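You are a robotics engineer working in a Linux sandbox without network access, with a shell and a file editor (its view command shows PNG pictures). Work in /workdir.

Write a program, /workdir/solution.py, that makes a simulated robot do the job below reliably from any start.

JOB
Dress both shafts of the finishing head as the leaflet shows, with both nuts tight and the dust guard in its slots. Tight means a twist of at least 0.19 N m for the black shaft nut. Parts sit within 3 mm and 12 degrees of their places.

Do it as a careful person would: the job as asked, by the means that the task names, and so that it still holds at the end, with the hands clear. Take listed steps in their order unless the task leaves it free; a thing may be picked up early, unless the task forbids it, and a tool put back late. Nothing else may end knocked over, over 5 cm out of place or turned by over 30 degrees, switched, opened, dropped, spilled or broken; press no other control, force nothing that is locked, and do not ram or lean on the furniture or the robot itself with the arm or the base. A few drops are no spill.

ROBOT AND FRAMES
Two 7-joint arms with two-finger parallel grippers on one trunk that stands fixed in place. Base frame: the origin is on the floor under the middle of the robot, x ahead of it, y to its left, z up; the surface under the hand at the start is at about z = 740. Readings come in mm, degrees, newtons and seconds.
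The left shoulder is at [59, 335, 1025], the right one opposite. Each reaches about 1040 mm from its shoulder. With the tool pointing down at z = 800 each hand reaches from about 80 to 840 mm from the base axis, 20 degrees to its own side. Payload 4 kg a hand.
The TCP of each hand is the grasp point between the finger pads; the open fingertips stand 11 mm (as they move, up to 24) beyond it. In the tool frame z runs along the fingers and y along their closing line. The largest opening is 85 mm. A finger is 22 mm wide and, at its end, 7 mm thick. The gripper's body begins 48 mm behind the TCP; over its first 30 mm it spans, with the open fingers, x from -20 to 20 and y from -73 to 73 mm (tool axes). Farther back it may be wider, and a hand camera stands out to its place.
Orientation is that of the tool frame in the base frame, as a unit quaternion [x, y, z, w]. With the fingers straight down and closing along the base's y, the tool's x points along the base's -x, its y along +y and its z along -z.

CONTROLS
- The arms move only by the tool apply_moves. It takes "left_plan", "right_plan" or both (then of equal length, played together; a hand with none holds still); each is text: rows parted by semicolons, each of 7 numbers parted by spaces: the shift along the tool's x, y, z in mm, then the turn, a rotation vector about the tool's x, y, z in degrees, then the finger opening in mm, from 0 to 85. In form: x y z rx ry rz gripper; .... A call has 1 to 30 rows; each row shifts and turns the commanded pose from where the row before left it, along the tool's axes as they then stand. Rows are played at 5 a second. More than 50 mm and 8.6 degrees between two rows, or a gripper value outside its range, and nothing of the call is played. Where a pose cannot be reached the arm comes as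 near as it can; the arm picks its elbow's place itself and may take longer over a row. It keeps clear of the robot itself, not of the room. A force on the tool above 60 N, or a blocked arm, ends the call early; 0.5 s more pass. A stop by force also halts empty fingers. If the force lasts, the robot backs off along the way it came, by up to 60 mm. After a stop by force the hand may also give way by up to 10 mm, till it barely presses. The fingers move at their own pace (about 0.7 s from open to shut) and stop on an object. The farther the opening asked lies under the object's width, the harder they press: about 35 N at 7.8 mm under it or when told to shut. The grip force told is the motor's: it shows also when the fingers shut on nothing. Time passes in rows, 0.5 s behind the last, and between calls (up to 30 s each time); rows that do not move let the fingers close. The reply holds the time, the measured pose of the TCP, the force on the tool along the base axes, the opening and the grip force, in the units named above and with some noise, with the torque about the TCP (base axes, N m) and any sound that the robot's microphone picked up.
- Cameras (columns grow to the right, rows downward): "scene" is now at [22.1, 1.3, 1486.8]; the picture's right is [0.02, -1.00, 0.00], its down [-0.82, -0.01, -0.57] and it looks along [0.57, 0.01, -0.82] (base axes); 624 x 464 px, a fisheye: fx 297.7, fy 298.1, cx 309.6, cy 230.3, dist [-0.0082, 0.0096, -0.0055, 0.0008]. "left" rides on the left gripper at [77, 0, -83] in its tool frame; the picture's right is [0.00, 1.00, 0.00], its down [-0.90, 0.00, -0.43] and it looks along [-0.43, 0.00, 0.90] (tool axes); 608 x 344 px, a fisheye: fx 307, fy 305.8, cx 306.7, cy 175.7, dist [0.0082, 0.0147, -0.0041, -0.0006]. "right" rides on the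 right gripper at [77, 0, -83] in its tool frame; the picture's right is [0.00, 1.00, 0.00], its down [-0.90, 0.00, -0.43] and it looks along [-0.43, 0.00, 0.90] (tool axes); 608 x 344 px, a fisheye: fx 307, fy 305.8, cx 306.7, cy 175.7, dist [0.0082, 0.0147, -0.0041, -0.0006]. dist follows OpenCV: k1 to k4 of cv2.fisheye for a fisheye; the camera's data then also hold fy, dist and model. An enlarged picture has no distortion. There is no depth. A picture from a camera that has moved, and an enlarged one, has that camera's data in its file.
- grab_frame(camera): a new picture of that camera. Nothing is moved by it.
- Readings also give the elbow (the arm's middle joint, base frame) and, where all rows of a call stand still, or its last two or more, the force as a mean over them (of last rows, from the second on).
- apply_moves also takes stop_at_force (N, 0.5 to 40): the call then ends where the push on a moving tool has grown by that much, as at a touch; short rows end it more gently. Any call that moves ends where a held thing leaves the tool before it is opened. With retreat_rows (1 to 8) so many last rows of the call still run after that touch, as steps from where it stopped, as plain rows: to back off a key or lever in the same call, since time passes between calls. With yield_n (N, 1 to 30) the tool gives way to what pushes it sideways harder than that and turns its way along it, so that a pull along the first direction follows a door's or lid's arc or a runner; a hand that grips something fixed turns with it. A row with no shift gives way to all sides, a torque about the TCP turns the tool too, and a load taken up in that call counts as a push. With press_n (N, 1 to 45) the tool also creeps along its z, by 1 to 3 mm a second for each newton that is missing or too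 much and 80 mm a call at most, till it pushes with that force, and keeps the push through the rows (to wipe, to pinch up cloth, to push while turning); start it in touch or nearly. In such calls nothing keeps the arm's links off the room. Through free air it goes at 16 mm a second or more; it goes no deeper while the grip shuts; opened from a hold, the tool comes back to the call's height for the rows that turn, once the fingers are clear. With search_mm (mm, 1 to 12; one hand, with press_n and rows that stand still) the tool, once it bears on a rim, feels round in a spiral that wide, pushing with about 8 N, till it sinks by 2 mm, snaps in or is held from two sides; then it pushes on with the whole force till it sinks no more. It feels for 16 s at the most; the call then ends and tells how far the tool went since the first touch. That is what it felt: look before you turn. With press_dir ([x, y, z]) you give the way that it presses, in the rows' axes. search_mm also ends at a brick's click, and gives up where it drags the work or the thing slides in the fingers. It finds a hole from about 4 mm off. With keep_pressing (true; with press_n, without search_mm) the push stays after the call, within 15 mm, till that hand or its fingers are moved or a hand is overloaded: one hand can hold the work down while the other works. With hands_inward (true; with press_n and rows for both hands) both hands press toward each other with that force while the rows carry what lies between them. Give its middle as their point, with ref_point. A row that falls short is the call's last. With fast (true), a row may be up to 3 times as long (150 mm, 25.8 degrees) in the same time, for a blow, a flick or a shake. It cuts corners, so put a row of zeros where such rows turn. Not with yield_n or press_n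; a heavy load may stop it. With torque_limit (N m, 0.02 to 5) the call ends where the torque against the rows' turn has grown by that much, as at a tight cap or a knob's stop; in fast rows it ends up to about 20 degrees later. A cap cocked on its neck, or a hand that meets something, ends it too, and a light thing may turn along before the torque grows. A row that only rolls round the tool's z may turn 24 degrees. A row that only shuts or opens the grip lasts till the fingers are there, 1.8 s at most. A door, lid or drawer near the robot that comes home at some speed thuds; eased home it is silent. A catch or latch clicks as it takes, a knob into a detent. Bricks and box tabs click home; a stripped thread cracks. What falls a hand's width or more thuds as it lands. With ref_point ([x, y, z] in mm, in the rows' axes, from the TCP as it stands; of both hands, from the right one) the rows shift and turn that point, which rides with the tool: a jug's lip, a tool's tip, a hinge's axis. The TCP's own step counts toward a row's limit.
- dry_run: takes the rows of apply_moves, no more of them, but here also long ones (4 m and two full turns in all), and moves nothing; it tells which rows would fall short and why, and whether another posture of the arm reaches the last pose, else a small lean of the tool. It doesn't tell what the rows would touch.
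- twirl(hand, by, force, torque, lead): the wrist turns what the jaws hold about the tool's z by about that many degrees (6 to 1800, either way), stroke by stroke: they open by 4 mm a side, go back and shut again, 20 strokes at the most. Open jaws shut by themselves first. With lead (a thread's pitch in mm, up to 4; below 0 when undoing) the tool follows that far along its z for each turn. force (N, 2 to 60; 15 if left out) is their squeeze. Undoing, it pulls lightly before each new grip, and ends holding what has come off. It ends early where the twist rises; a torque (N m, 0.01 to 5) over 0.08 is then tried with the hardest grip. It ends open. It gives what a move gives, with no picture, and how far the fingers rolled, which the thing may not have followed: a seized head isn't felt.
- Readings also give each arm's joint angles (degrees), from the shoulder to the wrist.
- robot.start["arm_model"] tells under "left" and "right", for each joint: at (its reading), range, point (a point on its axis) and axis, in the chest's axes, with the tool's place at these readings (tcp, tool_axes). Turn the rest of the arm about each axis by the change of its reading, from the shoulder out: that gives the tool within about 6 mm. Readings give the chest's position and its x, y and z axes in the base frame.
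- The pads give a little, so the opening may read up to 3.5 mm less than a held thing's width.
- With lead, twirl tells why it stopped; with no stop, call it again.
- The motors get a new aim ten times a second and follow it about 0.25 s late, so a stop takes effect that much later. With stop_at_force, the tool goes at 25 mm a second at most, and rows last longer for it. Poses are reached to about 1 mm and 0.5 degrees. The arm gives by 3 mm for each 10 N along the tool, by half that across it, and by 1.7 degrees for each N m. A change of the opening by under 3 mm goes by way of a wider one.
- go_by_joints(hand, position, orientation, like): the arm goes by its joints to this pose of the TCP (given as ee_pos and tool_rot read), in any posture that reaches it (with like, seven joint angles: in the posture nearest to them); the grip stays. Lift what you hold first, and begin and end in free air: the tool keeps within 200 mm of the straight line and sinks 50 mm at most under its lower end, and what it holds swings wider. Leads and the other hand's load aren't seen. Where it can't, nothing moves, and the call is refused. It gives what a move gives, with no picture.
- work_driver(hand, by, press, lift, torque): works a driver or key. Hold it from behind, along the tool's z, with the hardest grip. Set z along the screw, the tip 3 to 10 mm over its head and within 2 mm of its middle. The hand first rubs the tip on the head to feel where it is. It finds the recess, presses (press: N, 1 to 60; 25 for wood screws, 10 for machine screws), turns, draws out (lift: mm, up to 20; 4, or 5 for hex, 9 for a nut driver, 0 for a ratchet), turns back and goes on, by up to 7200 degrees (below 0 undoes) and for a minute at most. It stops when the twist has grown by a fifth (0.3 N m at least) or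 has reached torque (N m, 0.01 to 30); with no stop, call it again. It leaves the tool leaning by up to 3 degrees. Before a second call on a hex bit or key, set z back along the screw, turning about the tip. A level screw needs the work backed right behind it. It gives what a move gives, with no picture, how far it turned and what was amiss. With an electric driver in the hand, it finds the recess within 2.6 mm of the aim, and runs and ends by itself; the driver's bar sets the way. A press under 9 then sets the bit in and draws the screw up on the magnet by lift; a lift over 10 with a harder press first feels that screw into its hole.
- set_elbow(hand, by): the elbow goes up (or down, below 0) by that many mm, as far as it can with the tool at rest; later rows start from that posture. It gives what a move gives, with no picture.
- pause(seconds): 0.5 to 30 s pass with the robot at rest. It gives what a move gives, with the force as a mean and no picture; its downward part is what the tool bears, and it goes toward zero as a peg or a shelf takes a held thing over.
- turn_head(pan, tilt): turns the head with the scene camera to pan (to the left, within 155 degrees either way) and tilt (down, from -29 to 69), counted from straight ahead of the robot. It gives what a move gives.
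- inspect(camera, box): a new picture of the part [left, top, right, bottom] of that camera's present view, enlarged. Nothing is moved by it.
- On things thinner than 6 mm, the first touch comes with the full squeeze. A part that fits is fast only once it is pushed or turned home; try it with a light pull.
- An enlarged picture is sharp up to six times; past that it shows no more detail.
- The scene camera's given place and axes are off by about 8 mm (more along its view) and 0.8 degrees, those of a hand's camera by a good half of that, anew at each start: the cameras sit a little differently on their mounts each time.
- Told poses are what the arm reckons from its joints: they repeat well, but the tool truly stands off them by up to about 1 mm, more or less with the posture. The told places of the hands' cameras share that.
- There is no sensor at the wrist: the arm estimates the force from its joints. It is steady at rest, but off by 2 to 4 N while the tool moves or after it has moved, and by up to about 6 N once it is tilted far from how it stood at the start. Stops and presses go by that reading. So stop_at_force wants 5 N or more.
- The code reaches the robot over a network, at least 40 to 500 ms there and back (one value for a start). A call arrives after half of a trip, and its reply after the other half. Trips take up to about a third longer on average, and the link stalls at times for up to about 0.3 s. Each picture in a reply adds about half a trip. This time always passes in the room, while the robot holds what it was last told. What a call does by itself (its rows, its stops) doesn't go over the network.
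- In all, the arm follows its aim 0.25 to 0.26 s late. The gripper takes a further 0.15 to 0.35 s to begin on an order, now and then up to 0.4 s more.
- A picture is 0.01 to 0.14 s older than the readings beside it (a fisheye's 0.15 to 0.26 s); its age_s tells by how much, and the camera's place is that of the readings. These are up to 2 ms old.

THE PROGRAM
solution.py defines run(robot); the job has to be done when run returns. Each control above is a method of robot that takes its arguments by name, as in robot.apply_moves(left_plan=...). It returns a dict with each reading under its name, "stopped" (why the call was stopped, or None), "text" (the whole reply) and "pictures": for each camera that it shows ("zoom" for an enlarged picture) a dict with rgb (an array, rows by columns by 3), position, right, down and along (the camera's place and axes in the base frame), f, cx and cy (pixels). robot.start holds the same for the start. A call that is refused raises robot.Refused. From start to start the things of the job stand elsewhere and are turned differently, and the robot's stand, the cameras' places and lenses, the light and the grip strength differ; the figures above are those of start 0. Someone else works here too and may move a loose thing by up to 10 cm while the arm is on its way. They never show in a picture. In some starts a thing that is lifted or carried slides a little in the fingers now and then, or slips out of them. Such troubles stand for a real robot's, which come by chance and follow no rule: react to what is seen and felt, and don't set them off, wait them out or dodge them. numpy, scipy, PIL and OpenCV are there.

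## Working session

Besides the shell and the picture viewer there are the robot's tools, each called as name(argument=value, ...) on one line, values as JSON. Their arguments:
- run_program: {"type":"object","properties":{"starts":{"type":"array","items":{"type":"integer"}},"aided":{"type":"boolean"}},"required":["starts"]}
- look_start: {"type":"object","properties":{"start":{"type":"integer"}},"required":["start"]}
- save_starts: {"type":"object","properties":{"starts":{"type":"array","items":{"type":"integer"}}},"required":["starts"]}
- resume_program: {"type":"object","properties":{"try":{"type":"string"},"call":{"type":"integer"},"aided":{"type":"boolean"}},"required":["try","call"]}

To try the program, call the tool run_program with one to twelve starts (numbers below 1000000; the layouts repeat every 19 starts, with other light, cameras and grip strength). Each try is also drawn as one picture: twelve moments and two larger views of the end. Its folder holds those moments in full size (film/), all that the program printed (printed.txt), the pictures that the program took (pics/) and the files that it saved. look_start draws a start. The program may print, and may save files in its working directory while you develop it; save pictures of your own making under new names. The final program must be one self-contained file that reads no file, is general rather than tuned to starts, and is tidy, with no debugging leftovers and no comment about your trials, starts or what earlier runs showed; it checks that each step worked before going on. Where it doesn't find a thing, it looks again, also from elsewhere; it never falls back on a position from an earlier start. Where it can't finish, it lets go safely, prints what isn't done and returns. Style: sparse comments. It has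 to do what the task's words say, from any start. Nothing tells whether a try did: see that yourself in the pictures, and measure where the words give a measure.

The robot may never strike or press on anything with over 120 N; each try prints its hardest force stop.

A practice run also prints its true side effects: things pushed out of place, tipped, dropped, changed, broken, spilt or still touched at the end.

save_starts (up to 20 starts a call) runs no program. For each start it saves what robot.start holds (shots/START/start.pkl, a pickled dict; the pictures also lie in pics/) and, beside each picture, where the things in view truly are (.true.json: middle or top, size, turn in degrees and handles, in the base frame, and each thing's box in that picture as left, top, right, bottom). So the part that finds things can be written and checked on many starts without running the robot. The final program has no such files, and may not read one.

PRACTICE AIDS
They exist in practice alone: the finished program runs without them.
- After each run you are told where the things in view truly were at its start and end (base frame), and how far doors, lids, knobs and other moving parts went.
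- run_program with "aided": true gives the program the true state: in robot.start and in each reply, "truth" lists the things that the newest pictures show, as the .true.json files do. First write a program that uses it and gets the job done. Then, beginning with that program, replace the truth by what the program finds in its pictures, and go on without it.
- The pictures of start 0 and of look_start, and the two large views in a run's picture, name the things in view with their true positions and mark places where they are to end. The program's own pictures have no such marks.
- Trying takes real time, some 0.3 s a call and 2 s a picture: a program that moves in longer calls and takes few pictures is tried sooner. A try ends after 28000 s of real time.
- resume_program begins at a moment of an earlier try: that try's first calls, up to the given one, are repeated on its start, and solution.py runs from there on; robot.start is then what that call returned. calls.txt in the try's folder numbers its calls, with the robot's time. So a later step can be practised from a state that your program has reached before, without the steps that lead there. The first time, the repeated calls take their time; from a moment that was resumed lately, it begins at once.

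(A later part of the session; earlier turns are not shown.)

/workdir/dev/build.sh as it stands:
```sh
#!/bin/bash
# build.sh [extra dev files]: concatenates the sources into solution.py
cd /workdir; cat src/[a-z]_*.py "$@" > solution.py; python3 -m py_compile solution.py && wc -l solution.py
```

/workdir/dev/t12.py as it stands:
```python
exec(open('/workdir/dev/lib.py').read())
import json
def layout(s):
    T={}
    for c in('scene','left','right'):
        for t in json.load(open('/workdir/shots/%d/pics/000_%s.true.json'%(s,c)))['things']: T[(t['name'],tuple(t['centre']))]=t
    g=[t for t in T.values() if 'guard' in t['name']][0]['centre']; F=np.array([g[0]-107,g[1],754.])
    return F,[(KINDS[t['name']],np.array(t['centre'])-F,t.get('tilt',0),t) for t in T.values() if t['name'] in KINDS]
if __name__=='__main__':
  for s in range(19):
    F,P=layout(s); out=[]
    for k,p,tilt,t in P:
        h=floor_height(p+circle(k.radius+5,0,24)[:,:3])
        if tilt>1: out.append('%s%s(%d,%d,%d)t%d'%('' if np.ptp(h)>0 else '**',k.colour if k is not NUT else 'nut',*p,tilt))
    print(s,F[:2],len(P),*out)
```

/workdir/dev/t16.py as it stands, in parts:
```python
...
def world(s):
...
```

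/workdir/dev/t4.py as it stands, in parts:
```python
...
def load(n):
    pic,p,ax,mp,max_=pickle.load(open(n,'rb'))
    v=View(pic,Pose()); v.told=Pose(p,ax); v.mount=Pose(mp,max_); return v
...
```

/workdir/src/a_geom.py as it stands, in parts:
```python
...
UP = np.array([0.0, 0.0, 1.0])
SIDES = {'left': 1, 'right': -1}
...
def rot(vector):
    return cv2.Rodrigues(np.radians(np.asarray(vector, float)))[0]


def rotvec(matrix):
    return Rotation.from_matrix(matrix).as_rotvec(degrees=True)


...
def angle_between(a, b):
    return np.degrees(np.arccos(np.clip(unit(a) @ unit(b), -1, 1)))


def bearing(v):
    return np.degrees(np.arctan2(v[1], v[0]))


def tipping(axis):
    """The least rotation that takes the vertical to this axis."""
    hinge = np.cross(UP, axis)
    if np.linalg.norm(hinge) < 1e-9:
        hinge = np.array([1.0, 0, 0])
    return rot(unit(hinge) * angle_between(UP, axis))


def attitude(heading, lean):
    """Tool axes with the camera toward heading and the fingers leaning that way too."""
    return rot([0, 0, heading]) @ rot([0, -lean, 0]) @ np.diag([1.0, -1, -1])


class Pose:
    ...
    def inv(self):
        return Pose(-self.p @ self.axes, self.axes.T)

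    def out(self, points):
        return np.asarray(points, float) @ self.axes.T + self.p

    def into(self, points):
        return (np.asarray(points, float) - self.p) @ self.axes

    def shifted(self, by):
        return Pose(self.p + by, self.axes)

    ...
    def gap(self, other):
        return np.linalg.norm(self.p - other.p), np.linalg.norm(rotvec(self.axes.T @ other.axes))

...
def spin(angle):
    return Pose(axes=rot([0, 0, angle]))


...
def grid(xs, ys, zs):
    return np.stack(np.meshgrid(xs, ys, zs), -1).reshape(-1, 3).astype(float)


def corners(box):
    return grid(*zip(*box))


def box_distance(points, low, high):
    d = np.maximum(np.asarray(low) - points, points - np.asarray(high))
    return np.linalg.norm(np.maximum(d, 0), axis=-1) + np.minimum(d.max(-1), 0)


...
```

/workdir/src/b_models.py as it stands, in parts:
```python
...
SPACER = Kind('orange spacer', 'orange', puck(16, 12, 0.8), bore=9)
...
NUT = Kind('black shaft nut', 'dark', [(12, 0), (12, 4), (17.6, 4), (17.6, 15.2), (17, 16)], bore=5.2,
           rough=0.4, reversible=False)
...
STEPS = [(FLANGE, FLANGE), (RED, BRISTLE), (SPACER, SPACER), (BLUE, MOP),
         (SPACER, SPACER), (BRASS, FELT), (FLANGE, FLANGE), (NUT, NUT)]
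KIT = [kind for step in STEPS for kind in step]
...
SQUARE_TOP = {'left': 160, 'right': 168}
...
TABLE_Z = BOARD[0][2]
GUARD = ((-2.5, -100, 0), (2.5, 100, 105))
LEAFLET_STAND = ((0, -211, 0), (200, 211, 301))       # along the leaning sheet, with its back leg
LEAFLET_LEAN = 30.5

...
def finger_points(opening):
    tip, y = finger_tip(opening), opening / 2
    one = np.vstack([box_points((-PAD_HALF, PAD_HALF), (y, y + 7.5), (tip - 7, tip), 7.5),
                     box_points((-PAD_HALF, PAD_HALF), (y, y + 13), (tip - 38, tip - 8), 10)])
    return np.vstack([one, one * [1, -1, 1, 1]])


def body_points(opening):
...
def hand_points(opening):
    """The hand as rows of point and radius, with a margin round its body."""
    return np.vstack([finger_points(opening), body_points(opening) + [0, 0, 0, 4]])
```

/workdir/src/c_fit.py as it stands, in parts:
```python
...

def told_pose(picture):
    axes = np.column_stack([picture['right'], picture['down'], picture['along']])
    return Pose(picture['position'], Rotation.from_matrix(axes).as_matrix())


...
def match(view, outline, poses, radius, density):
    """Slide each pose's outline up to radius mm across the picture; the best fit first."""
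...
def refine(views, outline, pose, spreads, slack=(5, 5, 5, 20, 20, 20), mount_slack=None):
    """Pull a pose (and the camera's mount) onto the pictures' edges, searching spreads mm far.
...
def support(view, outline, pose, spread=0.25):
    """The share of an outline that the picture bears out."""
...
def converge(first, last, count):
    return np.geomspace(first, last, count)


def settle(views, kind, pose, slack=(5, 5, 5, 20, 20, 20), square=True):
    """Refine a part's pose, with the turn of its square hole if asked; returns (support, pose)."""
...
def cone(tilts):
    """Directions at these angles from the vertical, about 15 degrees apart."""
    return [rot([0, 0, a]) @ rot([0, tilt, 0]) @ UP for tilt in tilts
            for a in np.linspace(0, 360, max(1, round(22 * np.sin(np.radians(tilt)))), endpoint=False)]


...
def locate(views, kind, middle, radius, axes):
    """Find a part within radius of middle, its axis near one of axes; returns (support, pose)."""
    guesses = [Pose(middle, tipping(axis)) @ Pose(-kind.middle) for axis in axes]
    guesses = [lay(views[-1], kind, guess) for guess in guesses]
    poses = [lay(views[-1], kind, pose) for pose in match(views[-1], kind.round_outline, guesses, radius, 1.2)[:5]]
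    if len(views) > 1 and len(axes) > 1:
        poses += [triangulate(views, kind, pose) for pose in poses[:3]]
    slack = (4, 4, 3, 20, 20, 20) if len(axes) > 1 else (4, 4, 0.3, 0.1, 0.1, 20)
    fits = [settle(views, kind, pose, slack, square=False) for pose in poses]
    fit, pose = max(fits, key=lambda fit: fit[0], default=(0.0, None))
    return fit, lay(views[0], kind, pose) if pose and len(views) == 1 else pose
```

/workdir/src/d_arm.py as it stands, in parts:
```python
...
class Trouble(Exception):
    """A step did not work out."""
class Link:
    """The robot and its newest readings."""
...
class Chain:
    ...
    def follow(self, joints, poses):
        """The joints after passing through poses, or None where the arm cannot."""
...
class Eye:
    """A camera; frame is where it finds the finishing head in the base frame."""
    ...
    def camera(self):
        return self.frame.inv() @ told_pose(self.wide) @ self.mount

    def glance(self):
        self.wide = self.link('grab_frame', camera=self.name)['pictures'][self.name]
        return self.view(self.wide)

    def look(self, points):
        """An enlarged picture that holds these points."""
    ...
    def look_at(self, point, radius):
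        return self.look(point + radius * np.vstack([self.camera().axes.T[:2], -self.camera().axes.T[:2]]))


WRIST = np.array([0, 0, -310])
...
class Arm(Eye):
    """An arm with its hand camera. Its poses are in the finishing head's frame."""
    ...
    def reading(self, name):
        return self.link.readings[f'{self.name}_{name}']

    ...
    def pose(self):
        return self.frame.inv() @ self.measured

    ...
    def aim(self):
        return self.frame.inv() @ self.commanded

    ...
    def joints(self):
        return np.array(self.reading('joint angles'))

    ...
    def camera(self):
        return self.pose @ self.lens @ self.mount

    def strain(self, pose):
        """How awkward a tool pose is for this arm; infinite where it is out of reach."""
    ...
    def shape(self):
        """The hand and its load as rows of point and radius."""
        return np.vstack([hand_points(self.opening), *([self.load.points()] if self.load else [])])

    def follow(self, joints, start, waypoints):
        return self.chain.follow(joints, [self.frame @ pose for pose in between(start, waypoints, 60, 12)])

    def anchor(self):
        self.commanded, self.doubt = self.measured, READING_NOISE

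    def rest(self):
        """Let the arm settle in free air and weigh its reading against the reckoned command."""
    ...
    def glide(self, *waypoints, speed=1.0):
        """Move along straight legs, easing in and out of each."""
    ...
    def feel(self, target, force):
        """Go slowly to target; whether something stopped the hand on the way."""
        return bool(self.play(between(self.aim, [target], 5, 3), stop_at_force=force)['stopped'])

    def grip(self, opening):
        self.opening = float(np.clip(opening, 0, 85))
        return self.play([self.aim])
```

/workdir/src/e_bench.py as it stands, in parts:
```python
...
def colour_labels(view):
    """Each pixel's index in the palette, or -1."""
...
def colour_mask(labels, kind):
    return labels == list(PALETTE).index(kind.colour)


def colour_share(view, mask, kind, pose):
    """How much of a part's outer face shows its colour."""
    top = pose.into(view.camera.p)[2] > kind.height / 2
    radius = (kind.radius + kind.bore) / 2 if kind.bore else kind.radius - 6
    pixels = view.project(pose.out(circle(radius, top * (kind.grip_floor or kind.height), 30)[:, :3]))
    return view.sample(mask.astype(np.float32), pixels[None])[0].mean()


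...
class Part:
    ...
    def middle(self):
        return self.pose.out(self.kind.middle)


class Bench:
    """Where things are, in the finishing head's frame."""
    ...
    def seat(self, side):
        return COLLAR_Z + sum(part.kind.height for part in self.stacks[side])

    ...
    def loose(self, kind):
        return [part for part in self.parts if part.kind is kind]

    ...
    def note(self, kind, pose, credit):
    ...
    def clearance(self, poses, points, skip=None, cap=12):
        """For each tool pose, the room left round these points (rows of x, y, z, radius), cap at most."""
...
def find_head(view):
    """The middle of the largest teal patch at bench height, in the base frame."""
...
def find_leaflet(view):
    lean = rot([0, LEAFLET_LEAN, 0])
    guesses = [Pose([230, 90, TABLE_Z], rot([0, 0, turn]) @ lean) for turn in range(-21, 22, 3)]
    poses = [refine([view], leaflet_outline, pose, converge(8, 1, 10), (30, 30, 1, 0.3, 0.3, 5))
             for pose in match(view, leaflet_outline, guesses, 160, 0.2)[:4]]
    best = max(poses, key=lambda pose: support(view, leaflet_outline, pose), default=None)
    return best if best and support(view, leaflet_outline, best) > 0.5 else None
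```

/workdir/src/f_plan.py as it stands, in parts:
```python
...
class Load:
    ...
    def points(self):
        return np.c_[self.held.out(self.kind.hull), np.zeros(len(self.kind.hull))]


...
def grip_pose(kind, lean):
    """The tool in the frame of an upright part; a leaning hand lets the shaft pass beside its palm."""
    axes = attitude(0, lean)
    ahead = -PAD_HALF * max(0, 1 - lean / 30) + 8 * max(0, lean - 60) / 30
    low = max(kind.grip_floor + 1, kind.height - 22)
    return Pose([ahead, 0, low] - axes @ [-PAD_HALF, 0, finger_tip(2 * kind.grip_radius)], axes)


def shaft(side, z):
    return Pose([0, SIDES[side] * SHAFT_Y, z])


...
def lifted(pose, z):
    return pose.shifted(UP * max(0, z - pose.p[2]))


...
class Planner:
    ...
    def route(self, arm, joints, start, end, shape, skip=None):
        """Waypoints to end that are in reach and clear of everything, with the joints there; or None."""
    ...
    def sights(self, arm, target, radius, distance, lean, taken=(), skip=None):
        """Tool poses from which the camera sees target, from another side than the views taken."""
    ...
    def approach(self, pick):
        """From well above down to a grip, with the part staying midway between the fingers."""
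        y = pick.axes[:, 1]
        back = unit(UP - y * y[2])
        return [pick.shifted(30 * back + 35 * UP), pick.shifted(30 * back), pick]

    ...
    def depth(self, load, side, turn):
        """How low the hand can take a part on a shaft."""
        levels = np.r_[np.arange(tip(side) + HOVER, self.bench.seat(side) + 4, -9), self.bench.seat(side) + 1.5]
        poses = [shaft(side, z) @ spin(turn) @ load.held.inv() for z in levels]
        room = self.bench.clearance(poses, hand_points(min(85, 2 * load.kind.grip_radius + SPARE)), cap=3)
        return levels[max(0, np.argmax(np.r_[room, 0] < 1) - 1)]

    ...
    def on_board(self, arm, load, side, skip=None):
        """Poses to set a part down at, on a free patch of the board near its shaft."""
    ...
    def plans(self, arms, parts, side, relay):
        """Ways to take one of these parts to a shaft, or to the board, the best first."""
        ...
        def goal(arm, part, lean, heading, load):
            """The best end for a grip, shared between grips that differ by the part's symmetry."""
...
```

```bash
cd /workdir; cat > dev/t18.py <<'E'
import sys; argv=sys.argv; sys.argv=argv[:1]
exec(open('/workdir/dev/t16.py').read())
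for s in (4,11,14,18,1,13,8):
    arms,b=world(s); q=max(b.loose(SPACER),key=lambda q:q.middle[0]); b.parts=[q]; res=[]
    for a in arms:
      for lean in range(-30,91,5):
        for hd in range(0,360,5):
            pick=q.pose@spin(hd)@(grip_pose(SPACER,lean) if lean>=0 else spin(180)@grip_pose(SPACER,-lean)@spin(180)).shifted(2*UP)
            if a.strain(pick)==np.inf: continue
            pts=np.vstack([finger_points(40),body_points(40)]); g=b.guard.into(pick.out(pts[:,:3]))
            c=(box_distance(g,*GUARD)-pts[:,3]).min()
            if c>-6: 
                g0=b.guard; b.guard=Pose([0,0,-500]); o=b.clearance([pick],pts,q)[0]; b.guard=g0
                if o>0.5: res.append((round(c,1),a.name,lean,hd,round(bearing(pick.axes[:,1])+90),round(o,1),round(a.strain(pick),1)))
    res.sort(reverse=True); print(s,q.middle.round(),[tuple(map(lambda x:x if isinstance(x,str) else float(x),r)) for r in res[:5]])
E
python3 dev/t18.py
```

```text
4 [ 166. -184.   -8.] [(54.0, 'right', 50.0, 120.0, 30.0, 1.1, 0.1), (53.5, 'right', 40.0, 125.0, 35.0, 0.9, 0.1), (51.1, 'right', 45.0, 120.0, 30.0, 2.4, 0.1), (50.2, 'right', 35.0, 125.0, 35.0, 1.4, 0.1), (48.4, 'right', 40.0, 120.0, 30.0, 3.1, 0.1)]
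11 [ 189. -184.   -8.] [(87.2, 'right', 65.0, 75.0, 74.0, 0.6, 2.1), (86.7, 'right', 60.0, 75.0, 74.0, 3.4, 1.9), (86.6, 'right', 55.0, 80.0, 79.0, 3.5, 2.5), (85.6, 'right', 50.0, 80.0, 79.0, 3.6, 2.4), (85.4, 'right', 55.0, 75.0, 74.0, 3.5, 1.8)]
14 [167. -82.  -8.] [(8.9, 'right', -5.0, 120.0, 205.0, 2.5, 4.3), (6.0, 'right', -5.0, 115.0, 200.0, 3.9, 4.5), (6.0, 'right', -5.0, 95.0, 180.0, 3.9, 4.3), (5.9, 'right', -5.0, 100.0, 185.0, 3.9, 4.4), (5.9, 'right', -5.0, 90.0, 175.0, 3.9, 4.1)]
18 [156. -88.  -8.] [(10.8, 'right', 0.0, 40.0, 178.0, 2.4, 3.2), (10.7, 'right', 0.0, 45.0, 183.0, 1.8, 3.4), (6.2, 'right', 5.0, 40.0, 178.0, 0.9, 3.9), (5.1, 'right', -5.0, 35.0, 173.0, 0.6, 2.6), (5.0, 'right', -5.0, 45.0, 183.0, 2.8, 3.0)]
1 [ 192. -111.   -8.] [(46.0, 'right', 65.0, 275.0, 82.0, 3.4, 2.2), (45.1, 'right', 60.0, 275.0, 82.0, 3.4, 2.1), (43.3, 'right', 55.0, 275.0, 82.0, 3.5, 2.0), (41.6, 'right', 65.0, 270.0, 77.0, 3.4, 1.5), (41.5, 'right', 50.0, 275.0, 82.0, 3.6, 2.0)]
13 [ 149. -126.    1.] [(33.7, 'right', -30.0, 145.0, 189.0, 3.3, 3.7), (33.6, 'right', 25.0, 320.0, 5.0, 2.6, 1.3), (33.5, 'right', 30.0, 325.0, 9.0, 3.3, 0.6), (32.4, 'right', 25.0, 325.0, 9.0, 3.4, 1.3), (32.4, 'right', -25.0, 145.0, 189.0, 3.4, 4.4)]
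8 [   7. -275.    6.] [(192.0, 'right', 70.0, 350.0, 61.0, 3.3, 0.7), (191.5, 'right', 65.0, 350.0, 61.0, 3.4, 0.7), (191.1, 'right', 60.0, 350.0, 61.0, 3.4, 0.7), (190.2, 'right', 70.0, 355.0, 66.0, 3.3, 0.8), (189.8, 'right', 65.0, 345.0, 56.0, 3.4, 0.6)]
```

```bash
cd /workdir; sed -i 's/for s in (4,11,14,18,1,13,8)/for s in (4,11,14,18,8)/; s/q=max(b.loose(SPACER),key=lambda q:q.middle\[0\])/q=min(b.loose(SPACER),key=lambda q:np.linalg.norm(q.middle-[160,-90,0]))/; s/c>-6/c>-16/; s/res\[:5\]/res[:8]/' dev/t18.py; python3 dev/t18.py; cat dev/handgeo.py | head -20
```

```text
4 [164. -93.  -8.] [(-1.0, 'right', 15.0, 65.0, 23.0, 2.4, 1.5), (-1.0, 'right', -15.0, 245.0, 203.0, 2.4, 4.5), (-1.4, 'right', -15.0, 235.0, 193.0, 3.9, 4.6), (-1.5, 'right', -15.0, 240.0, 198.0, 3.9, 4.6), (-1.7, 'right', -15.0, 230.0, 188.0, 3.9, 4.5), (-2.3, 'right', -15.0, 225.0, 183.0, 3.9, 4.3), (-2.3, 'right', -15.0, 220.0, 178.0, 3.9, 4.2), (-5.2, 'right', -20.0, 195.0, 153.0, 1.5, 3.4)]
11 [ 148. -115.    1.] [(18.9, 'right', 45.0, 115.0, 13.0, 3.7, 1.4), (18.9, 'right', 45.0, 110.0, 9.0, 2.9, 1.3), (18.0, 'right', 45.0, 120.0, 16.0, 4.8, 1.4), (16.8, 'right', 45.0, 125.0, 20.0, 5.1, 1.6), (13.4, 'right', 50.0, 140.0, 33.0, 1.0, 1.6), (11.2, 'right', 50.0, 135.0, 29.0, 2.3, 1.3), (11.2, 'right', 50.0, 115.0, 13.0, 3.7, 0.6), (10.8, 'right', 50.0, 110.0, 9.0, 2.8, 0.6)]
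14 [167. -82.  -8.] [(8.9, 'right', -5.0, 120.0, 205.0, 2.5, 4.3), (6.0, 'right', -5.0, 115.0, 200.0, 3.9, 4.5), (6.0, 'right', -5.0, 95.0, 180.0, 3.9, 4.3), (5.9, 'right', -5.0, 100.0, 185.0, 3.9, 4.4), (5.9, 'right', -5.0, 90.0, 175.0, 3.9, 4.1), (5.6, 'right', -5.0, 105.0, 190.0, 3.9, 4.6), (5.6, 'right', -5.0, 85.0, 170.0, 3.9, 4.0), (5.2, 'right', -5.0, 110.0, 195.0, 3.9, 4.7)]
18 [156. -88.  -8.] [(10.8, 'right', 0.0, 40.0, 178.0, 2.4, 3.2), (10.7, 'right', 0.0, 45.0, 183.0, 1.8, 3.4), (6.2, 'right', 5.0, 40.0, 178.0, 0.9, 3.9), (5.1, 'right', -5.0, 35.0, 173.0, 0.6, 2.6), (5.0, 'right', -5.0, 45.0, 183.0, 2.8, 3.0), (5.0, 'right', -5.0, 40.0, 178.0, 3.4, 2.8), (1.9, 'right', -10.0, 45.0, 183.0, 3.9, 3.0), (1.9, 'right', -10.0, 40.0, 178.0, 3.9, 2.8)]
8 [ -26. -158.    6.] [(134.5, 'right', 65.0, 95.0, 24.0, 3.4, 1.0), (134.5, 'left', 65.0, 95.0, 24.0, 3.4, 2.1), (134.1, 'right', 60.0, 95.0, 24.0, 3.4, 0.9), (134.1, 'left', 60.0, 95.0, 24.0, 3.4, 2.0), (132.7, 'right', 65.0, 90.0, 19.0, 2.0, 1.0), (132.7, 'left', 65.0, 90.0, 19.0, 2.0, 2.0), (132.6, 'right', 65.0, 100.0, 29.0, 3.4, 1.0), (132.6, 'left', 65.0, 100.0, 29.0, 3.4, 2.7)]
from base import *
out=[]
for n,ax in(('s0',0),('s1',1),('s2',1),('s3',1)):
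    pic,r=pickle.load(open(f'../runs/007_start4/{n}.pkl','rb'))
    p=np.array(r['right_ee_pos']);R=Rot.from_quat(r['right_tool_rot']).as_matrix()
    S=2.2; z=np.arange(-340,50,1/S); a=np.arange(-110,120,1/S)
    Z,A=np.meshgrid(z,a); L=np.zeros(Z.shape+(3,)); L[...,2]=Z; L[...,ax]=A
    u=project(pic,L.reshape(-1,3)@R.T+p).reshape(Z.shape+(2,)).astype(np.float32)
    im=cv2.remap(pic['rgb'],u[...,0],u[...,1],cv2.INTER_CUBIC); im=(255*(im/255.)**0.6).astype(np.uint8); o=im.copy()
    for v in range(-340,50,20):
        cv2.line(o,(int((v+340)*S),0),(int((v+340)*S),1000),(255,0,0) if v else (0,0,255),1); cv2.putText(im,str(v),(int((v+340)*S)-10,10),0,0.35,(255,255,0));cv2.putText(o,str(v),(int((v+340)*S)-10,10),0,0.35,(255,255,0))
    for v in range(-100,120,20):
        cv2.line(o,(0,int((v+110)*S)),(1000,int((v+110)*S)),(255,0,0) if v else (0,0,255),1); cv2.putText(im,str(v),(0,int((v+110)*S)),0,0.35,(255,255,0));cv2.putText(o,str(v),(0,int((v+110)*S)),0,0.35,(255,255,0))
    out.append(cv2.addWeighted(im,.65,o,.35,0))
Image.fromarray(np.vstack([np.hstack(out[:2]),np.hstack(out[2:])])).save('/tmp/a.png')
```

```bash
cd /workdir; cat > dev/t19.py <<'E'
import sys; argv=sys.argv; sys.argv=argv[:1]
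exec(open('/workdir/dev/t16.py').read())
arms,b=world(12); pl=Planner(b)
for step in STEPS[:2]:
  for side,k in zip(SIDES,step):
    q=b.loose(k)[0]; b.parts.remove(q); q.pose=shaft(side,b.seat(side)); b.stacks[side].append(q)
for _,p in zip(range(3),pl.plans(arms,b.loose(SPACER),'left',False)):
    arm=p.arm; above=p.approach[0]; hand=hand_points(46)
    print(p.cost,arm.name,p.part.middle,p.goal.p, arm.joints)
    there=pl.route(arm,arm.joints,arm.aim,above,hand); print(there and there[1])
    if there: 
        print(arm.follow(there[1],above,p.approach[1:])); end=p.goal@p.load.held.inv(); hover=end.shifted(UP*(tip('left')+HOVER-p.goal.p[2]))
        t2=pl.route(arm,there[1],above,hover,np.vstack([hand,p.load.points()]),p.part); print(t2 and t2[1], b.clearance([hover],hand,cap=30), t2 and arm.follow(t2[1],hover,[end]))
E
python3 dev/t19.py
```

```text
0.07502281548503188 right [  86. -198.    6.] [-0.  68.  82.5] [102.65 -17.62 145.67 106.37  18.08  29.78 -11.51]
None
0.08544774299993269 right [ 180. -182.   -8.] [-0.  68.  82.5] [102.65 -17.62 145.67 106.37  18.08  29.78 -11.51]
[159.54 -56.87 154.34  76.57  45.56  13.46 -22.98]
[163.39 -61.93 162.14  76.68  46.76   5.38 -26.74]
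None [26.87] None
0.08649789539192351 right [  -5. -179.    6.] [-0.  68.  82.5] [102.65 -17.62 145.67 106.37  18.08  29.78 -11.51]
None
```

```bash
cd /workdir; python3 - <<'E'
p='src/d_arm.py'; s=open(p).read()
s+='''
    def holds(self, width):
        return abs(self.reading('width') + 1 - width) < 5 and self.reading('grip_force') > 5

    def unwind(self, pose):
        """Go by the joints to a pose high in free air, into a posture with the elbow up."""
        pose = self.frame @ pose
        swing = self.chain.axes[0, 2] * bearing(pose.out(WRIST) - self.chain.shoulder)
        self.link('go_by_joints', hand=self.name, position=pose.p.tolist(), like=[swing, 10, 0, 110, 0, 30, 0],
                  orientation=Rotation.from_matrix(pose.axes).as_quat().tolist())
        self.anchor()
'''
open(p,'w').write(s)
E
cat > src/g_job.py <<'E'


# ---------------------------------------------------------------- moving and looking

# Views of the head for calibrating a hand camera: turn toward the arm's side, lean, place of the camera.
HEAD_VIEWS = [(25, 40, (-20, 30, 330)), (0, 20, (-90, 70, 350)), (-40, 40, (0, 0, 330)), (-75, 30, (-30, 40, 340)),
              (0, 55, (-70, 0, 330)), (50, 30, (0, -20, 340)), (-20, 45, (-40, 50, 340)), (-55, 20, (20, 0, 360)),
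              (10, 10, (-40, 30, 370))]
SWEEP = [(170, -110), (170, 110), (110, -290), (110, 290), (-100, -290), (-100, 290), (-130, -100), (-130, 100),
         (0, -190), (0, 190), (260, -250), (0, -420)]


class Worker:
    """Both arms and the head, and what they know of the bench."""

    def __init__(self, robot):
        self.link = Link(robot)
        self.scene = Eye(self.link, 'scene')
        self.arms = [Arm(self.link, side) for side in SIDES]
        self.bench = Bench()
        self.planner = Planner(self.bench)

    def travel(self, arm, end, skip=None):
        for other in self.arms:
            if other is not arm:
                self.park(other)
        self.move(arm, end, skip)

    def move(self, arm, end, skip=None):
        route = self.planner.route(arm, arm.joints, arm.aim, end, arm.shape(), skip)
        if route is None:
            raise Trouble(f'the {arm.name} arm finds no clear way')
        reply = arm.glide(*route[0], speed=0.7 if arm.load else 1)
        arm.rest()
        if reply['stopped'] or arm.pose.gap(end)[0] > 8:
            raise Trouble(f'the {arm.name} arm did not arrive: {reply["stopped"]}')

    @staticmethod
    def park_pose(arm):
        return arm.frame.inv() @ Pose([430, arm.sign * 720, 1060], attitude(arm.sign * 45, 25))

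    def park(self, arm):
        if arm.parked:
            return
        try:
            self.move(arm, self.park_pose(arm))
        except Trouble:
            arm.glide(lifted(arm.aim, TRAVEL_Z + 50))
            arm.unwind(self.park_pose(arm))
        if abs(arm.joints[2]) > 40 or abs(arm.joints[4]) > 80:
            arm.unwind(self.park_pose(arm))
        arm.parked = True

    def prepare(self):
        """Clear the view, find the head, the leaflet, the guard and the parts, and calibrate the hand cameras."""
        for arm in self.arms:
            arm.glide(lifted(arm.aim, 1090))
            arm.unwind(self.park_pose(arm))
            arm.parked = True
        self.find_station()
        for arm in self.arms:
            arm.frame = self.scene.frame
        for arm in self.arms:
            self.calibrate(arm)
        self.survey()

    def scene_views(self):
        return [self.scene.look(grid([-220, 230], [y - 190, y + 190], [TABLE_Z])) for y in (230, 0, -230)]

    def find_station(self):
        for pan, tilt in ((0, 55), (0, 48), (-15, 52), (15, 52), (0, 62)):
            self.link('turn_head', pan=pan, tilt=tilt)
            self.scene.frame = Pose()
            head = find_head(self.scene.glance())
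            if head is None:
                continue
            self.link('turn_head', pan=bearing(head), tilt=bearing([np.hypot(*head[:2]) - 20, 733]))
            self.scene.frame = Pose(head)
            self.scene.glance()
            views = self.scene_views()
            found = match(views[1], station_outline, [spin(turn) for turn in (-3, 0, 3)], 60, 0.5)[0]
            found = refine(views, station_outline, found, converge(6, 0.4, 14), (30, 30, 20, 2, 2, 5))
            if np.mean([support(view, station_outline, found) for view in views]) < 0.5:
                continue
            self.scene.frame = self.scene.frame @ found
            self.bench.guard = find_guard([self.scene.look(CLIPS.out(1.5 * corners(GUARD)))], CLIPS)
            self.bench.leaflet = find_leaflet(self.scene.look(grid([170, 330], [-150, 400], [TABLE_Z, 300])))
            if self.bench.guard and self.bench.leaflet:
                return
        raise Trouble('the finishing head, its guard or its leaflet is not to be seen')

    def calibrate(self, arm):
        """Fit the head's place and the camera's mount together to views from several sides."""
        views, out = [], bearing(-arm.shoulder)
        arm.frame = Pose(arm.frame.p, rot([0, 0, bearing(arm.frame.axes[:, 0])]))
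        for turn, lean, place in HEAD_VIEWS:
            axes = attitude(out + arm.sign * turn, lean)
            try:
                self.travel(arm, Pose(np.multiply(place, [1, arm.sign, 1]) - axes @ arm.lens.p, axes))
            except Trouble:
                continue
            views.append(arm.look(np.vstack([grid([-25, 70], [-95, 95], [30]), grid([-12, 12], [-80, 80], [190])])))
            for seed in views if len(views) >= 5 else []:
                head, good = fit_head(views, seed)
                if good >= 5 or good == 4 and len(views) > 6:
                    arm.frame, arm.mount = arm.frame @ head, seed.mount
                    return
        raise Trouble(f'the {arm.name} hand camera does not make out the finishing head')

    def survey(self):
        for arm in self.arms:
            self.park(arm)
        self.scene.glance()
        for view in self.scene_views():
            self.bench.survey(view)

    def vantage(self, arm, target, radius, distance, lean, taken=(), skip=None):
        """Bring the hand's camera to where it sees target."""
        for _, pose in zip(range(12), self.planner.sights(arm, target, radius, distance, lean, taken, skip)):
            if self.planner.route(arm, arm.joints, arm.aim, pose, arm.shape()):
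                return self.travel(arm, pose)
        raise Trouble(f'the {arm.name} hand cannot get a view')

    def nearest_arm(self, point):
        """The arm that reaches a point with the least strain."""
        def strain(arm):
            out = bearing(point - arm.shoulder)
            return min(arm.strain(Pose(point + 80 * UP, attitude(out + turn, 35))) for turn in range(-90, 91, 30))
        return min(self.arms, key=lambda arm: strain(arm) + 0.3 * arm.parked)

    def search(self, kind):
        """Look from the head, then with the hands from place to place, till a part of this kind is found."""
        def found():
            return any(part.credit > 0.4 for part in self.bench.loose(kind))

        self.survey()
        for x, y in SWEEP:
            if found():
                return
            spot = np.array([x, y, 0.0])
            arm = self.nearest_arm(spot)
            try:
                self.vantage(arm, spot, 50, 250, 20)
            except Trouble:
                continue
            self.bench.survey(arm.look_at(spot, 150))
        if not found():
            raise Trouble(f'no {kind.name} is to be found')

    def examine(self, arm, part):
        """Look at a part and its neighbours, then at the part from a second side; the part as it now lies."""
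        kind = part.kind
        self.vantage(arm, part.middle, kind.radius, 230, 50, skip=part)
        views = [arm.look_at(part.middle, 120)]
        seen = [other for other in self.bench.survey(views[0]) if other.kind is kind]
        if seen and part not in seen:
            part = min(seen, key=lambda other: np.linalg.norm(other.middle - part.middle))
        self.vantage(arm, part.middle, kind.radius, 150 + kind.radius, 25, views, part)
        views.append(arm.look_at(part.middle, kind.radius + 35))
        credit, pose = identify(views, colour_mask(colour_labels(views[1]), kind), kind, part.middle, 22, 0.6)
        if credit < 0.4:
            if part in self.bench.parts:
                self.bench.parts.remove(part)
            raise Trouble(f'the {kind.name} is not where it was')
        flat = angle_between(pose.z, UP) < 1
        part.credit, part.pose = settle(views, kind, pose, FLAT_SLACK if flat else (4, 4, 4, 20, 20, 20))
        if part not in self.bench.parts:
            self.bench.parts.append(part)
        return part
E
cat > src/h_job.py <<'E'


# ---------------------------------------------------------------- the job

SQUEEZE = 10                        # how far under a part's width the fingers are told to close


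class Job(Worker):
    def __init__(self, robot):
        super().__init__(robot)
        self.left = [f'the {kind.name} on the {side} shaft' for step in STEPS for side, kind in zip(SIDES, step)]
        self.left.append('the dust guard in its slots')

    def work(self):
        self.prepare()
        for step in STEPS:
            for side, kind in zip(SIDES, step):
                self.persist(self.fit, kind, side)
        self.persist(self.fit_guard)

    def persist(self, task, *arguments):
        """Try a task till it reports that it is done."""
        trouble = Trouble('it took too many attempts')
        for _ in range(12):
            try:
                if task(*arguments):
                    self.left.pop(0)
                    return
            except Trouble as error:
                trouble = error
                self.free_hands()
        raise trouble

    def fit(self, kind, side):
        plan = self.choose(kind, side)
        self.pick(plan)
        if plan.relay:
            self.set_down(plan.arm, plan.goal)
            return False
        if kind is NUT:
            self.screw_on(plan.arm, plan.goal, side)
        else:
            self.thread(plan.arm, plan.goal, side)
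        self.check_seat(plan.arm, kind, side)
        return True

    def choose(self, kind, side):
        """Find a part of this kind, look at it closely and plan its way."""
        if not self.bench.loose(kind):
            self.search(kind)
        parts = self.bench.loose(kind)
        plan = self.planner.plan(self.arms, parts, side)
        part = plan.part if plan else parts[0]
        arm = plan.arm if plan else self.nearest_arm(part.middle)
        part = self.examine(arm, part)
        plan = self.planner.plan(self.arms, [part], side)
        if plan is None:
            raise Trouble(f'the {kind.name} cannot be gripped where it lies')
        return plan

    def pick(self, plan):
        arm, part, (above, near, grip) = plan.arm, plan.part, plan.approach
        width = 2 * part.kind.grip_radius
        arm.opening = min(85, width + SPARE)
        part.failed.append(grip)
        self.travel(arm, above)
        arm.glide(near)
        if arm.feel(grip, 9) and arm.pose.gap(grip)[0] > 2.5:
            arm.glide(near, above)
            raise Trouble(f'the fingers met something on the way to the {part.kind.name}')
        arm.grip(width - SQUEEZE)
        if not arm.holds(width):
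            arm.grip(width + SPARE)
            arm.glide(near, above)
            raise Trouble(f'the fingers missed the {part.kind.name}')
        self.bench.parts.remove(part)
        arm.load = plan.load
        arm.glide(near, speed=0.3)
        arm.glide(above, speed=0.5)
        self.check_hold(arm, part.middle)

    def check_hold(self, arm, below=None):
        """Raise if the load has gone; it is then expected on the bench below."""
        kind = arm.load.kind
        if not arm.holds(2 * kind.grip_radius):
            below = arm.pose.p * [1, 1, 0] if below is None else below
            arm.load = None
            self.bench.note(kind, Pose([*below[:2], 0]), 0.2)
            raise Trouble(f'the {kind.name} slipped out of the fingers')

    def carry(self, arm, end):
        try:
            self.travel(arm, end)
        finally:
            self.check_hold(arm)

    def regard_load(self, arm):
        """See how the load sits in the fingers."""
        kind, expected = arm.load.kind, arm.pose @ arm.load.held
        view = arm.look_at(expected.out(kind.middle), kind.radius + 14)
        fit, pose = find_held(view, kind, expected)
        self.check_hold(arm)
        if fit < 0.4:
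            raise Trouble(f'the {kind.name} sits askew in the fingers')
        arm.load = Load(kind, arm.pose.inv() @ pose)

    def align(self, arm, goal, side):
        """Hold the load just over a shaft's tip, true to it; returns the load's pose there."""
        kind, hover = arm.load.kind, lifted(goal, tip(side) + HOVER)
        self.carry(arm, hover @ arm.load.held.inv())
        self.regard_load(arm)
        seen = arm.pose @ arm.load.held
        turn = bearing(seen.axes[:, 0] - np.cross(UP, seen.axes[:, 1]))
        start = shaft(side, tip(side) + 8) @ spin(turn if kind.bore else 90 * round(turn / 90))
        if arm.follow(arm.joints, arm.aim, [start @ arm.load.held.inv()]) is None:
            raise Trouble(f'the {kind.name} has turned too far in the fingers')
        arm.glide(lifted(start, hover.p[2]) @ arm.load.held.inv(), start @ arm.load.held.inv(), speed=0.5)
        return start

    def thread(self, arm, goal, side):
        """Slide the load down a shaft and let it go."""
        kind, seat = arm.load.kind, self.bench.seat(side)
        for _ in range(4):
            start = self.align(arm, goal, side)
            low = self.planner.depth(arm.load, side, bearing(start.axes[:, 0]))
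            arm.feel(start.shifted((low - start.p[2]) * UP) @ arm.load.held.inv(), 12)
            reached = (arm.pose @ arm.load.held).p[2]
            up = lifted(arm.aim, arm.aim.p[2] + tip(side) + HOVER - reached)
            if reached < min(low + 8, SQUARE_TOP[side] - 1):
                arm.grip(2 * kind.grip_radius + SPARE)
                arm.load = None
                arm.glide(up, speed=0.7)
                return
            arm.glide(up, speed=0.4)
        raise Trouble(f'the {kind.name} does not go down the {side} shaft')

    def check_seat(self, arm, kind, side):
        """See that the part has come to rest on top of the stack."""
        seat, views = shaft(side, self.bench.seat(side)), []
        arm.opening = 85
        for lean in (60, 60, 45):
            self.vantage(arm, seat.out(kind.middle), kind.radius / 2, max(190, tip(side) - seat.p[2] + 130), lean, views)
            views.append(arm.look(grid([-45, 45], seat.p[1] + np.array([-45, 45]), [seat.p[2], seat.p[2] + 50])))
            fit, pose = find_on_shaft(views[-1], kind, seat, tip(side))
            if fit > 0.4 and abs(pose.p[2] - seat.p[2]) < 3:
                self.bench.stacks[side].append(Part(kind, seat))
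                return
        raise Trouble(f'the {kind.name} is not seated on the {side} shaft')

    def set_down(self, arm, goal):
        kind = arm.load.kind
        self.carry(arm, goal.shifted(50 * UP) @ arm.load.held.inv())
        arm.glide(goal.shifted(15 * UP) @ arm.load.held.inv(), speed=0.6)
        arm.feel(goal.shifted(-UP) @ arm.load.held.inv(), 7)
        arm.grip(2 * kind.grip_radius + SPARE)
        arm.load = None
        self.bench.note(kind, goal, 0.5)
        arm.glide(arm.aim.shifted(60 * UP))

    def free_hands(self):
        """Put what a hand still holds down on the board."""
        for arm in self.arms:
            if arm.load:
                side = 'left' if arm.pose.p[1] > 0 else 'right'
                for _, (_, goal) in zip(range(10), self.planner.on_board(arm, arm.load, side)):
                    try:
                        if arm.load:
                            self.set_down(arm, goal)
                    except Trouble:
                        continue

    def finish(self):
        self.free_hands()
        for arm in self.arms:
            self.park(arm)

    def screw_on(self, arm, goal, side):
        raise Trouble('nut')

    def fit_guard(self):
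        raise Trouble('guard')


def run(robot):
    job = Job(robot)
    for stage in (job.work, job.finish):
        try:
            stage()
        except Trouble as trouble:
            print(f'Stopped because {trouble}.')
    print('Not done: ' + '; '.join(job.left) + '.' if job.left else 'The finishing head is dressed.')
E
python3 - <<'E'
p='/workdir/src/c_fit.py'; s=open(p).read()
s=s.replace("(4, 4, 0.3, 0.1, 0.1, 20)","FLAT_SLACK").replace("def told_pose(picture):","FLAT_SLACK = (4, 4, 0.3, 0.1, 0.1, 20)\n\n\ndef told_pose(picture):")
open(p,'w').write(s)
p='/workdir/src/b_models.py'; s=open(p).read()
s=s.replace("GUARD = ((-2.5, -100, 0), (2.5, 100, 105))\n","GUARD = ((-2.5, -100, 0), (2.5, 100, 105))\nCLIPS = Pose([107, 0, 0])                             # the guard's rack on the board\n")
open(p,'w').write(s)
p='/workdir/src/e_bench.py'; s=open(p).read()
s+='''

def fit_head(views, seed):
    """The head's pose and the number of views that bear it out; the views get their camera's true mount."""
    for view in views:
        view.mount = Pose()
    guesses = match(seed, head_outline, [spin(turn) for turn in (-2, 0, 2)], 40, 1.0)
    if not guesses:
        return None, 0
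    spreads = (6, 6, 5, 5, 4, 4, 3, 3, 2, 2, 1.5, 1, 0.7, 0.5, 0.4, 0.3)
    head = refine(views, head_outline, guesses[0], spreads, (20, 20, 10, 0.01, 0.01, 5), (8, 8, 8, 0.6, 0.6, 0.6))
    return head, sum(support(view, head_outline, head) > 0.6 for view in views)


def find_guard(views, guess):
    guesses = [guess @ Pose(axes=rot([0, lean, 0])) for lean in (0, -4, 4)]
    poses = [refine(views, guard_outline, pose, converge(3, 0.3, 10), (1, 10, 0.5, 0.5, 5, 1))
             for pose in [guess, *match(views[-1], guard_outline, guesses, 30, 1.0)[:1]]]
    fit, pose = max(((support(views[-1], guard_outline, pose), pose) for pose in poses), key=lambda item: item[0])
    return pose if fit > 0.45 else None


def find_held(view, kind, expected):
    """(support, pose) of a part in the fingers; where it is not as expected, it may have slid or turned."""
    guesses = match(view, kind.round_outline, [expected], 8, 2.0)
    fit, pose = settle([view], kind, guesses[0], (4, 4, 1.5, 2, 2, 20)) if guesses else (0, None)
    if fit > 0.6:
        return fit, pose
    middle = expected @ Pose(kind.middle)
    guesses = [middle.shifted(-sunk * UP) @ Pose(axes=tipping(axis)) @ Pose(-kind.middle)
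               for axis in cone([0, 12, 24, 36]) for sunk in (0, 6)]
    fits = [settle([view], kind, guess) for guess in match(view, kind.round_outline, guesses, 14, 1.5)[:4]]
    return max([(fit + 0.08, pose), *fits], key=lambda item: item[0])


def find_on_shaft(view, kind, seat, top):
    """(support, pose) of the part of this kind that sits on a shaft between seat and top."""
    mask = colour_mask(colour_labels(view), kind)
    guesses = [seat.shifted(z * UP) for z in np.arange(0, top - seat.p[2], 1.5)]
    guesses.sort(key=lambda pose: -support(view, kind.round_outline, pose, 1.0))
    fits = [settle([view], kind, pose, (0.4, 0.4, 2, 2, 2, 1), square=False) for pose in [seat, *guesses[:3]]]
    return max((fit for fit in fits if colour_share(view, mask, kind, fit[1]) > 0.4),
               key=lambda item: item[0], default=(0.0, None))
'''
open(p,'w').write(s)
E
cat > dev/xd.py <<'E'


# ======== development hooks
import pickle, time, os, functools, traceback
np.set_printoptions(precision=1, suppress=True, linewidth=200)
DEV = {'job': None, 'calls': 0, 'pics': 0}
_log = open('log.txt', 'w')
def log(*a, show=False):
    job = DEV['job']; t = job.link.readings.get('time_s', 0) if job else 0
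    line = '[%d %.0fs cpu%.0f p%d] ' % (DEV['calls'], t, time.process_time(), DEV['pics']) + ' '.join(str(x) for x in a)
    _log.write(line + '\n'); _log.flush()
    if show: print(line)
def fmt(p):
    return 'None' if p is None else '%s tilt %.1f yaw %.0f' % (p.p, angle_between(p.z, UP), bearing(p.axes[:, 0]))
_call = Link.__call__
def _logged(self, control, **k):
    DEV['calls'] += 1
    r = _call(self, control, **k)
    if control in ('inspect', 'grab_frame'): DEV['pics'] += 1
    extra = [l[:260] for l in r['text'].split('\n') if l.strip() and not l.startswith(('left_', 'right_', 'chest', 'head pan', 'time_s', 'left joints', 'right joints'))]
    if control not in ('inspect', 'grab_frame', 'pause', 'turn_head'):
        hand = k.get('hand') or ('left' if 'left_plan' in k else 'right'); arm = [a for a in DEV['job'].arms if a.name == hand][0]
        log('   ', control, hand[0], {a: b for a, b in k.items() if 'plan' not in a and a not in ('hand', 'position', 'orientation', 'like')} or '', arm.pose.p, 'F', np.array(arm.reading('ft_force')), 'w', arm.reading('width'), arm.reading('grip_force'), 'j', arm.joints.round().astype(int), r['stopped'] or '', *[e for e in extra if not e.startswith('played')])
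    return r
Link.__call__ = _logged
_tinit = Trouble.__init__
def _tr(self, *a):
    _tinit(self, *a)
    if 'too many' not in a[0]: log('TROUBLE', a[0], show=True)
Trouble.__init__ = _tr
def spy(owner, name, text):
    f = getattr(owner, name) if owner else globals()[name]
    def g(*a, **k):
        r = f(*a, **k); text(r, *a, **k); return r
    setattr(owner, name, g) if owner else globals().__setitem__(name, g)
def keepview(v, name, *more):
    pickle.dump(((v.picture, v.told.p, v.told.axes, v.mount.p, v.mount.axes, v.open), [(m.p, m.axes) if isinstance(m, Pose) else m for m in more]), open('v%03d_%s.pkl' % (DEV['pics'], name), 'wb'))
spy(None, 'fit_head', lambda r, vs, seed: log('head', fmt(r[0]), r[1], seed.mount.p, [round(support(v, head_outline, r[0]), 2) for v in vs] if r[0] else ''))
spy(None, 'find_guard', lambda r, vs, g: (log('guard', fmt(r)), keepview(vs[-1], 'guard', r, g)))
spy(None, 'find_held', lambda r, v, k, e: (log('held', k.name, '%.2f' % r[0], r[1] and (r[1].p - e.p), r[1] and rotvec(r[1].axes @ e.axes.T)), keepview(v, 'held', k.name, r[1], e)))
spy(None, 'find_on_shaft', lambda r, v, k, s, t: (log('seat', k.name, '%.2f' % r[0], r[1] and (r[1].p - s.p), r[1] and angle_between(r[1].z, UP).round(1)), keepview(v, 'seat', k.name, r[1], s)))
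spy(Worker, 'examine', lambda r, s, a, p: log('examined', r.kind.name, a.name, fmt(r.pose), '%.2f' % r.credit))
spy(Worker, 'survey', lambda r, s: log('survey', *['%s%s%.2f' % (p.kind.colour, p.middle.round().astype(int), p.credit) for p in s.bench.parts]))
spy(Planner, 'plan', lambda r, s, a, p, side: log('plan', p[0].kind.name, side, r and (r.arm.name, 'relay' * r.relay, round(r.cost, 1), 'lean %.0f' % angle_between(r.load.held.z, -UP), r.part.middle, r.goal.p)))
_identify = identify
def identify(views, mask, kind, middle, radius, enough):
    r = _identify(views, mask, kind, middle, radius, enough)
    if len(views) > 1: keepview(views[0], 'ex0', kind.name, r[1], Pose(middle)); keepview(views[1], 'ex1', kind.name, r[1], Pose(middle))
    return r
def pk(p): return p and (p.p, p.axes)
def up(p): return p and Pose(*p)
KINDS = {k.name: k for k in KIT}
def save(job):
    b = job.bench; P = lambda q: (q.kind.name, pk(q.pose), q.credit)
    pickle.dump(dict(parts=[P(q) for q in b.parts], stacks={s: [P(q) for q in v] for s, v in b.stacks.items()}, guard=pk(b.guard), leaflet=pk(b.leaflet), left=job.left,
                     scene=(pk(job.scene.frame), job.scene.wide), arms=[(pk(a.frame), pk(a.mount), pk(a.commanded), a.opening, a.parked) for a in job.arms], start=DEV['start'], calls=DEV['calls']), open('ck%04d.pkl' % DEV['calls'], 'wb'))
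def load(job, c):
    b = job.bench; P = lambda q: Part(KINDS[q[0]], up(q[1]), q[2])
    b.parts = [P(q) for q in c['parts']]; b.stacks = {s: [P(q) for q in v] for s, v in c['stacks'].items()}; b.guard = up(c['guard']); b.leaflet = up(c['leaflet']); job.left = c['left']
    job.scene.frame, job.scene.wide = up(c['scene'][0]), c['scene'][1]
    for a, t in zip(job.arms, c['arms']): a.frame, a.mount, a.commanded, a.opening, a.parked = up(t[0]), up(t[1]), up(t[2]), t[3], t[4]
    DEV['calls'] = c['calls']
class Fake:
    def __init__(s, robot, start): s.r = robot; s.start = start
    def __getattr__(s, k): return getattr(s.r, k)
_persist = Job.persist
def persist(self, task, *a):
    save(self); log('=====', self.left[0])
    if DEV.get('stop') is not None and 17 - len(self.left) >= DEV['stop']: raise Trouble('dev stop')
    _persist(self, task, *a)
Job.persist = persist
_jinit = Job.__init__
def jinit(self, robot):
    if robot.start.get('time_s', 0) > 0:
        c = pickle.load(open(DEV['resume'], 'rb')); DEV['start'] = c['start']
        _jinit(self, Fake(robot, c['start'])); load(self, c); self.link.readings = robot.start if 'left_ee_pos' in robot.start else self.link.readings; DEV['job'] = self
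        self.link('pause', seconds=0.5)
        done = 17 - len(self.left)
        def work():
            for side, kind in [(s, k) for step in STEPS for s, k in zip(SIDES, step)][done:]: self.persist(self.fit, kind, side)
            self.persist(self.fit_guard)
        self.work = work
    else:
        DEV['start'] = dict(robot.start); DEV['job'] = self; _jinit(self, robot)
Job.__init__ = jinit
_run = run
def run(robot):
    try: _run(robot)
    finally: log('end', show=True)
E
echo "DEV['stop']=14" > dev/xs.py; dev/build.sh dev/xd.py dev/xs.py
```

```text
1739 solution.py
```

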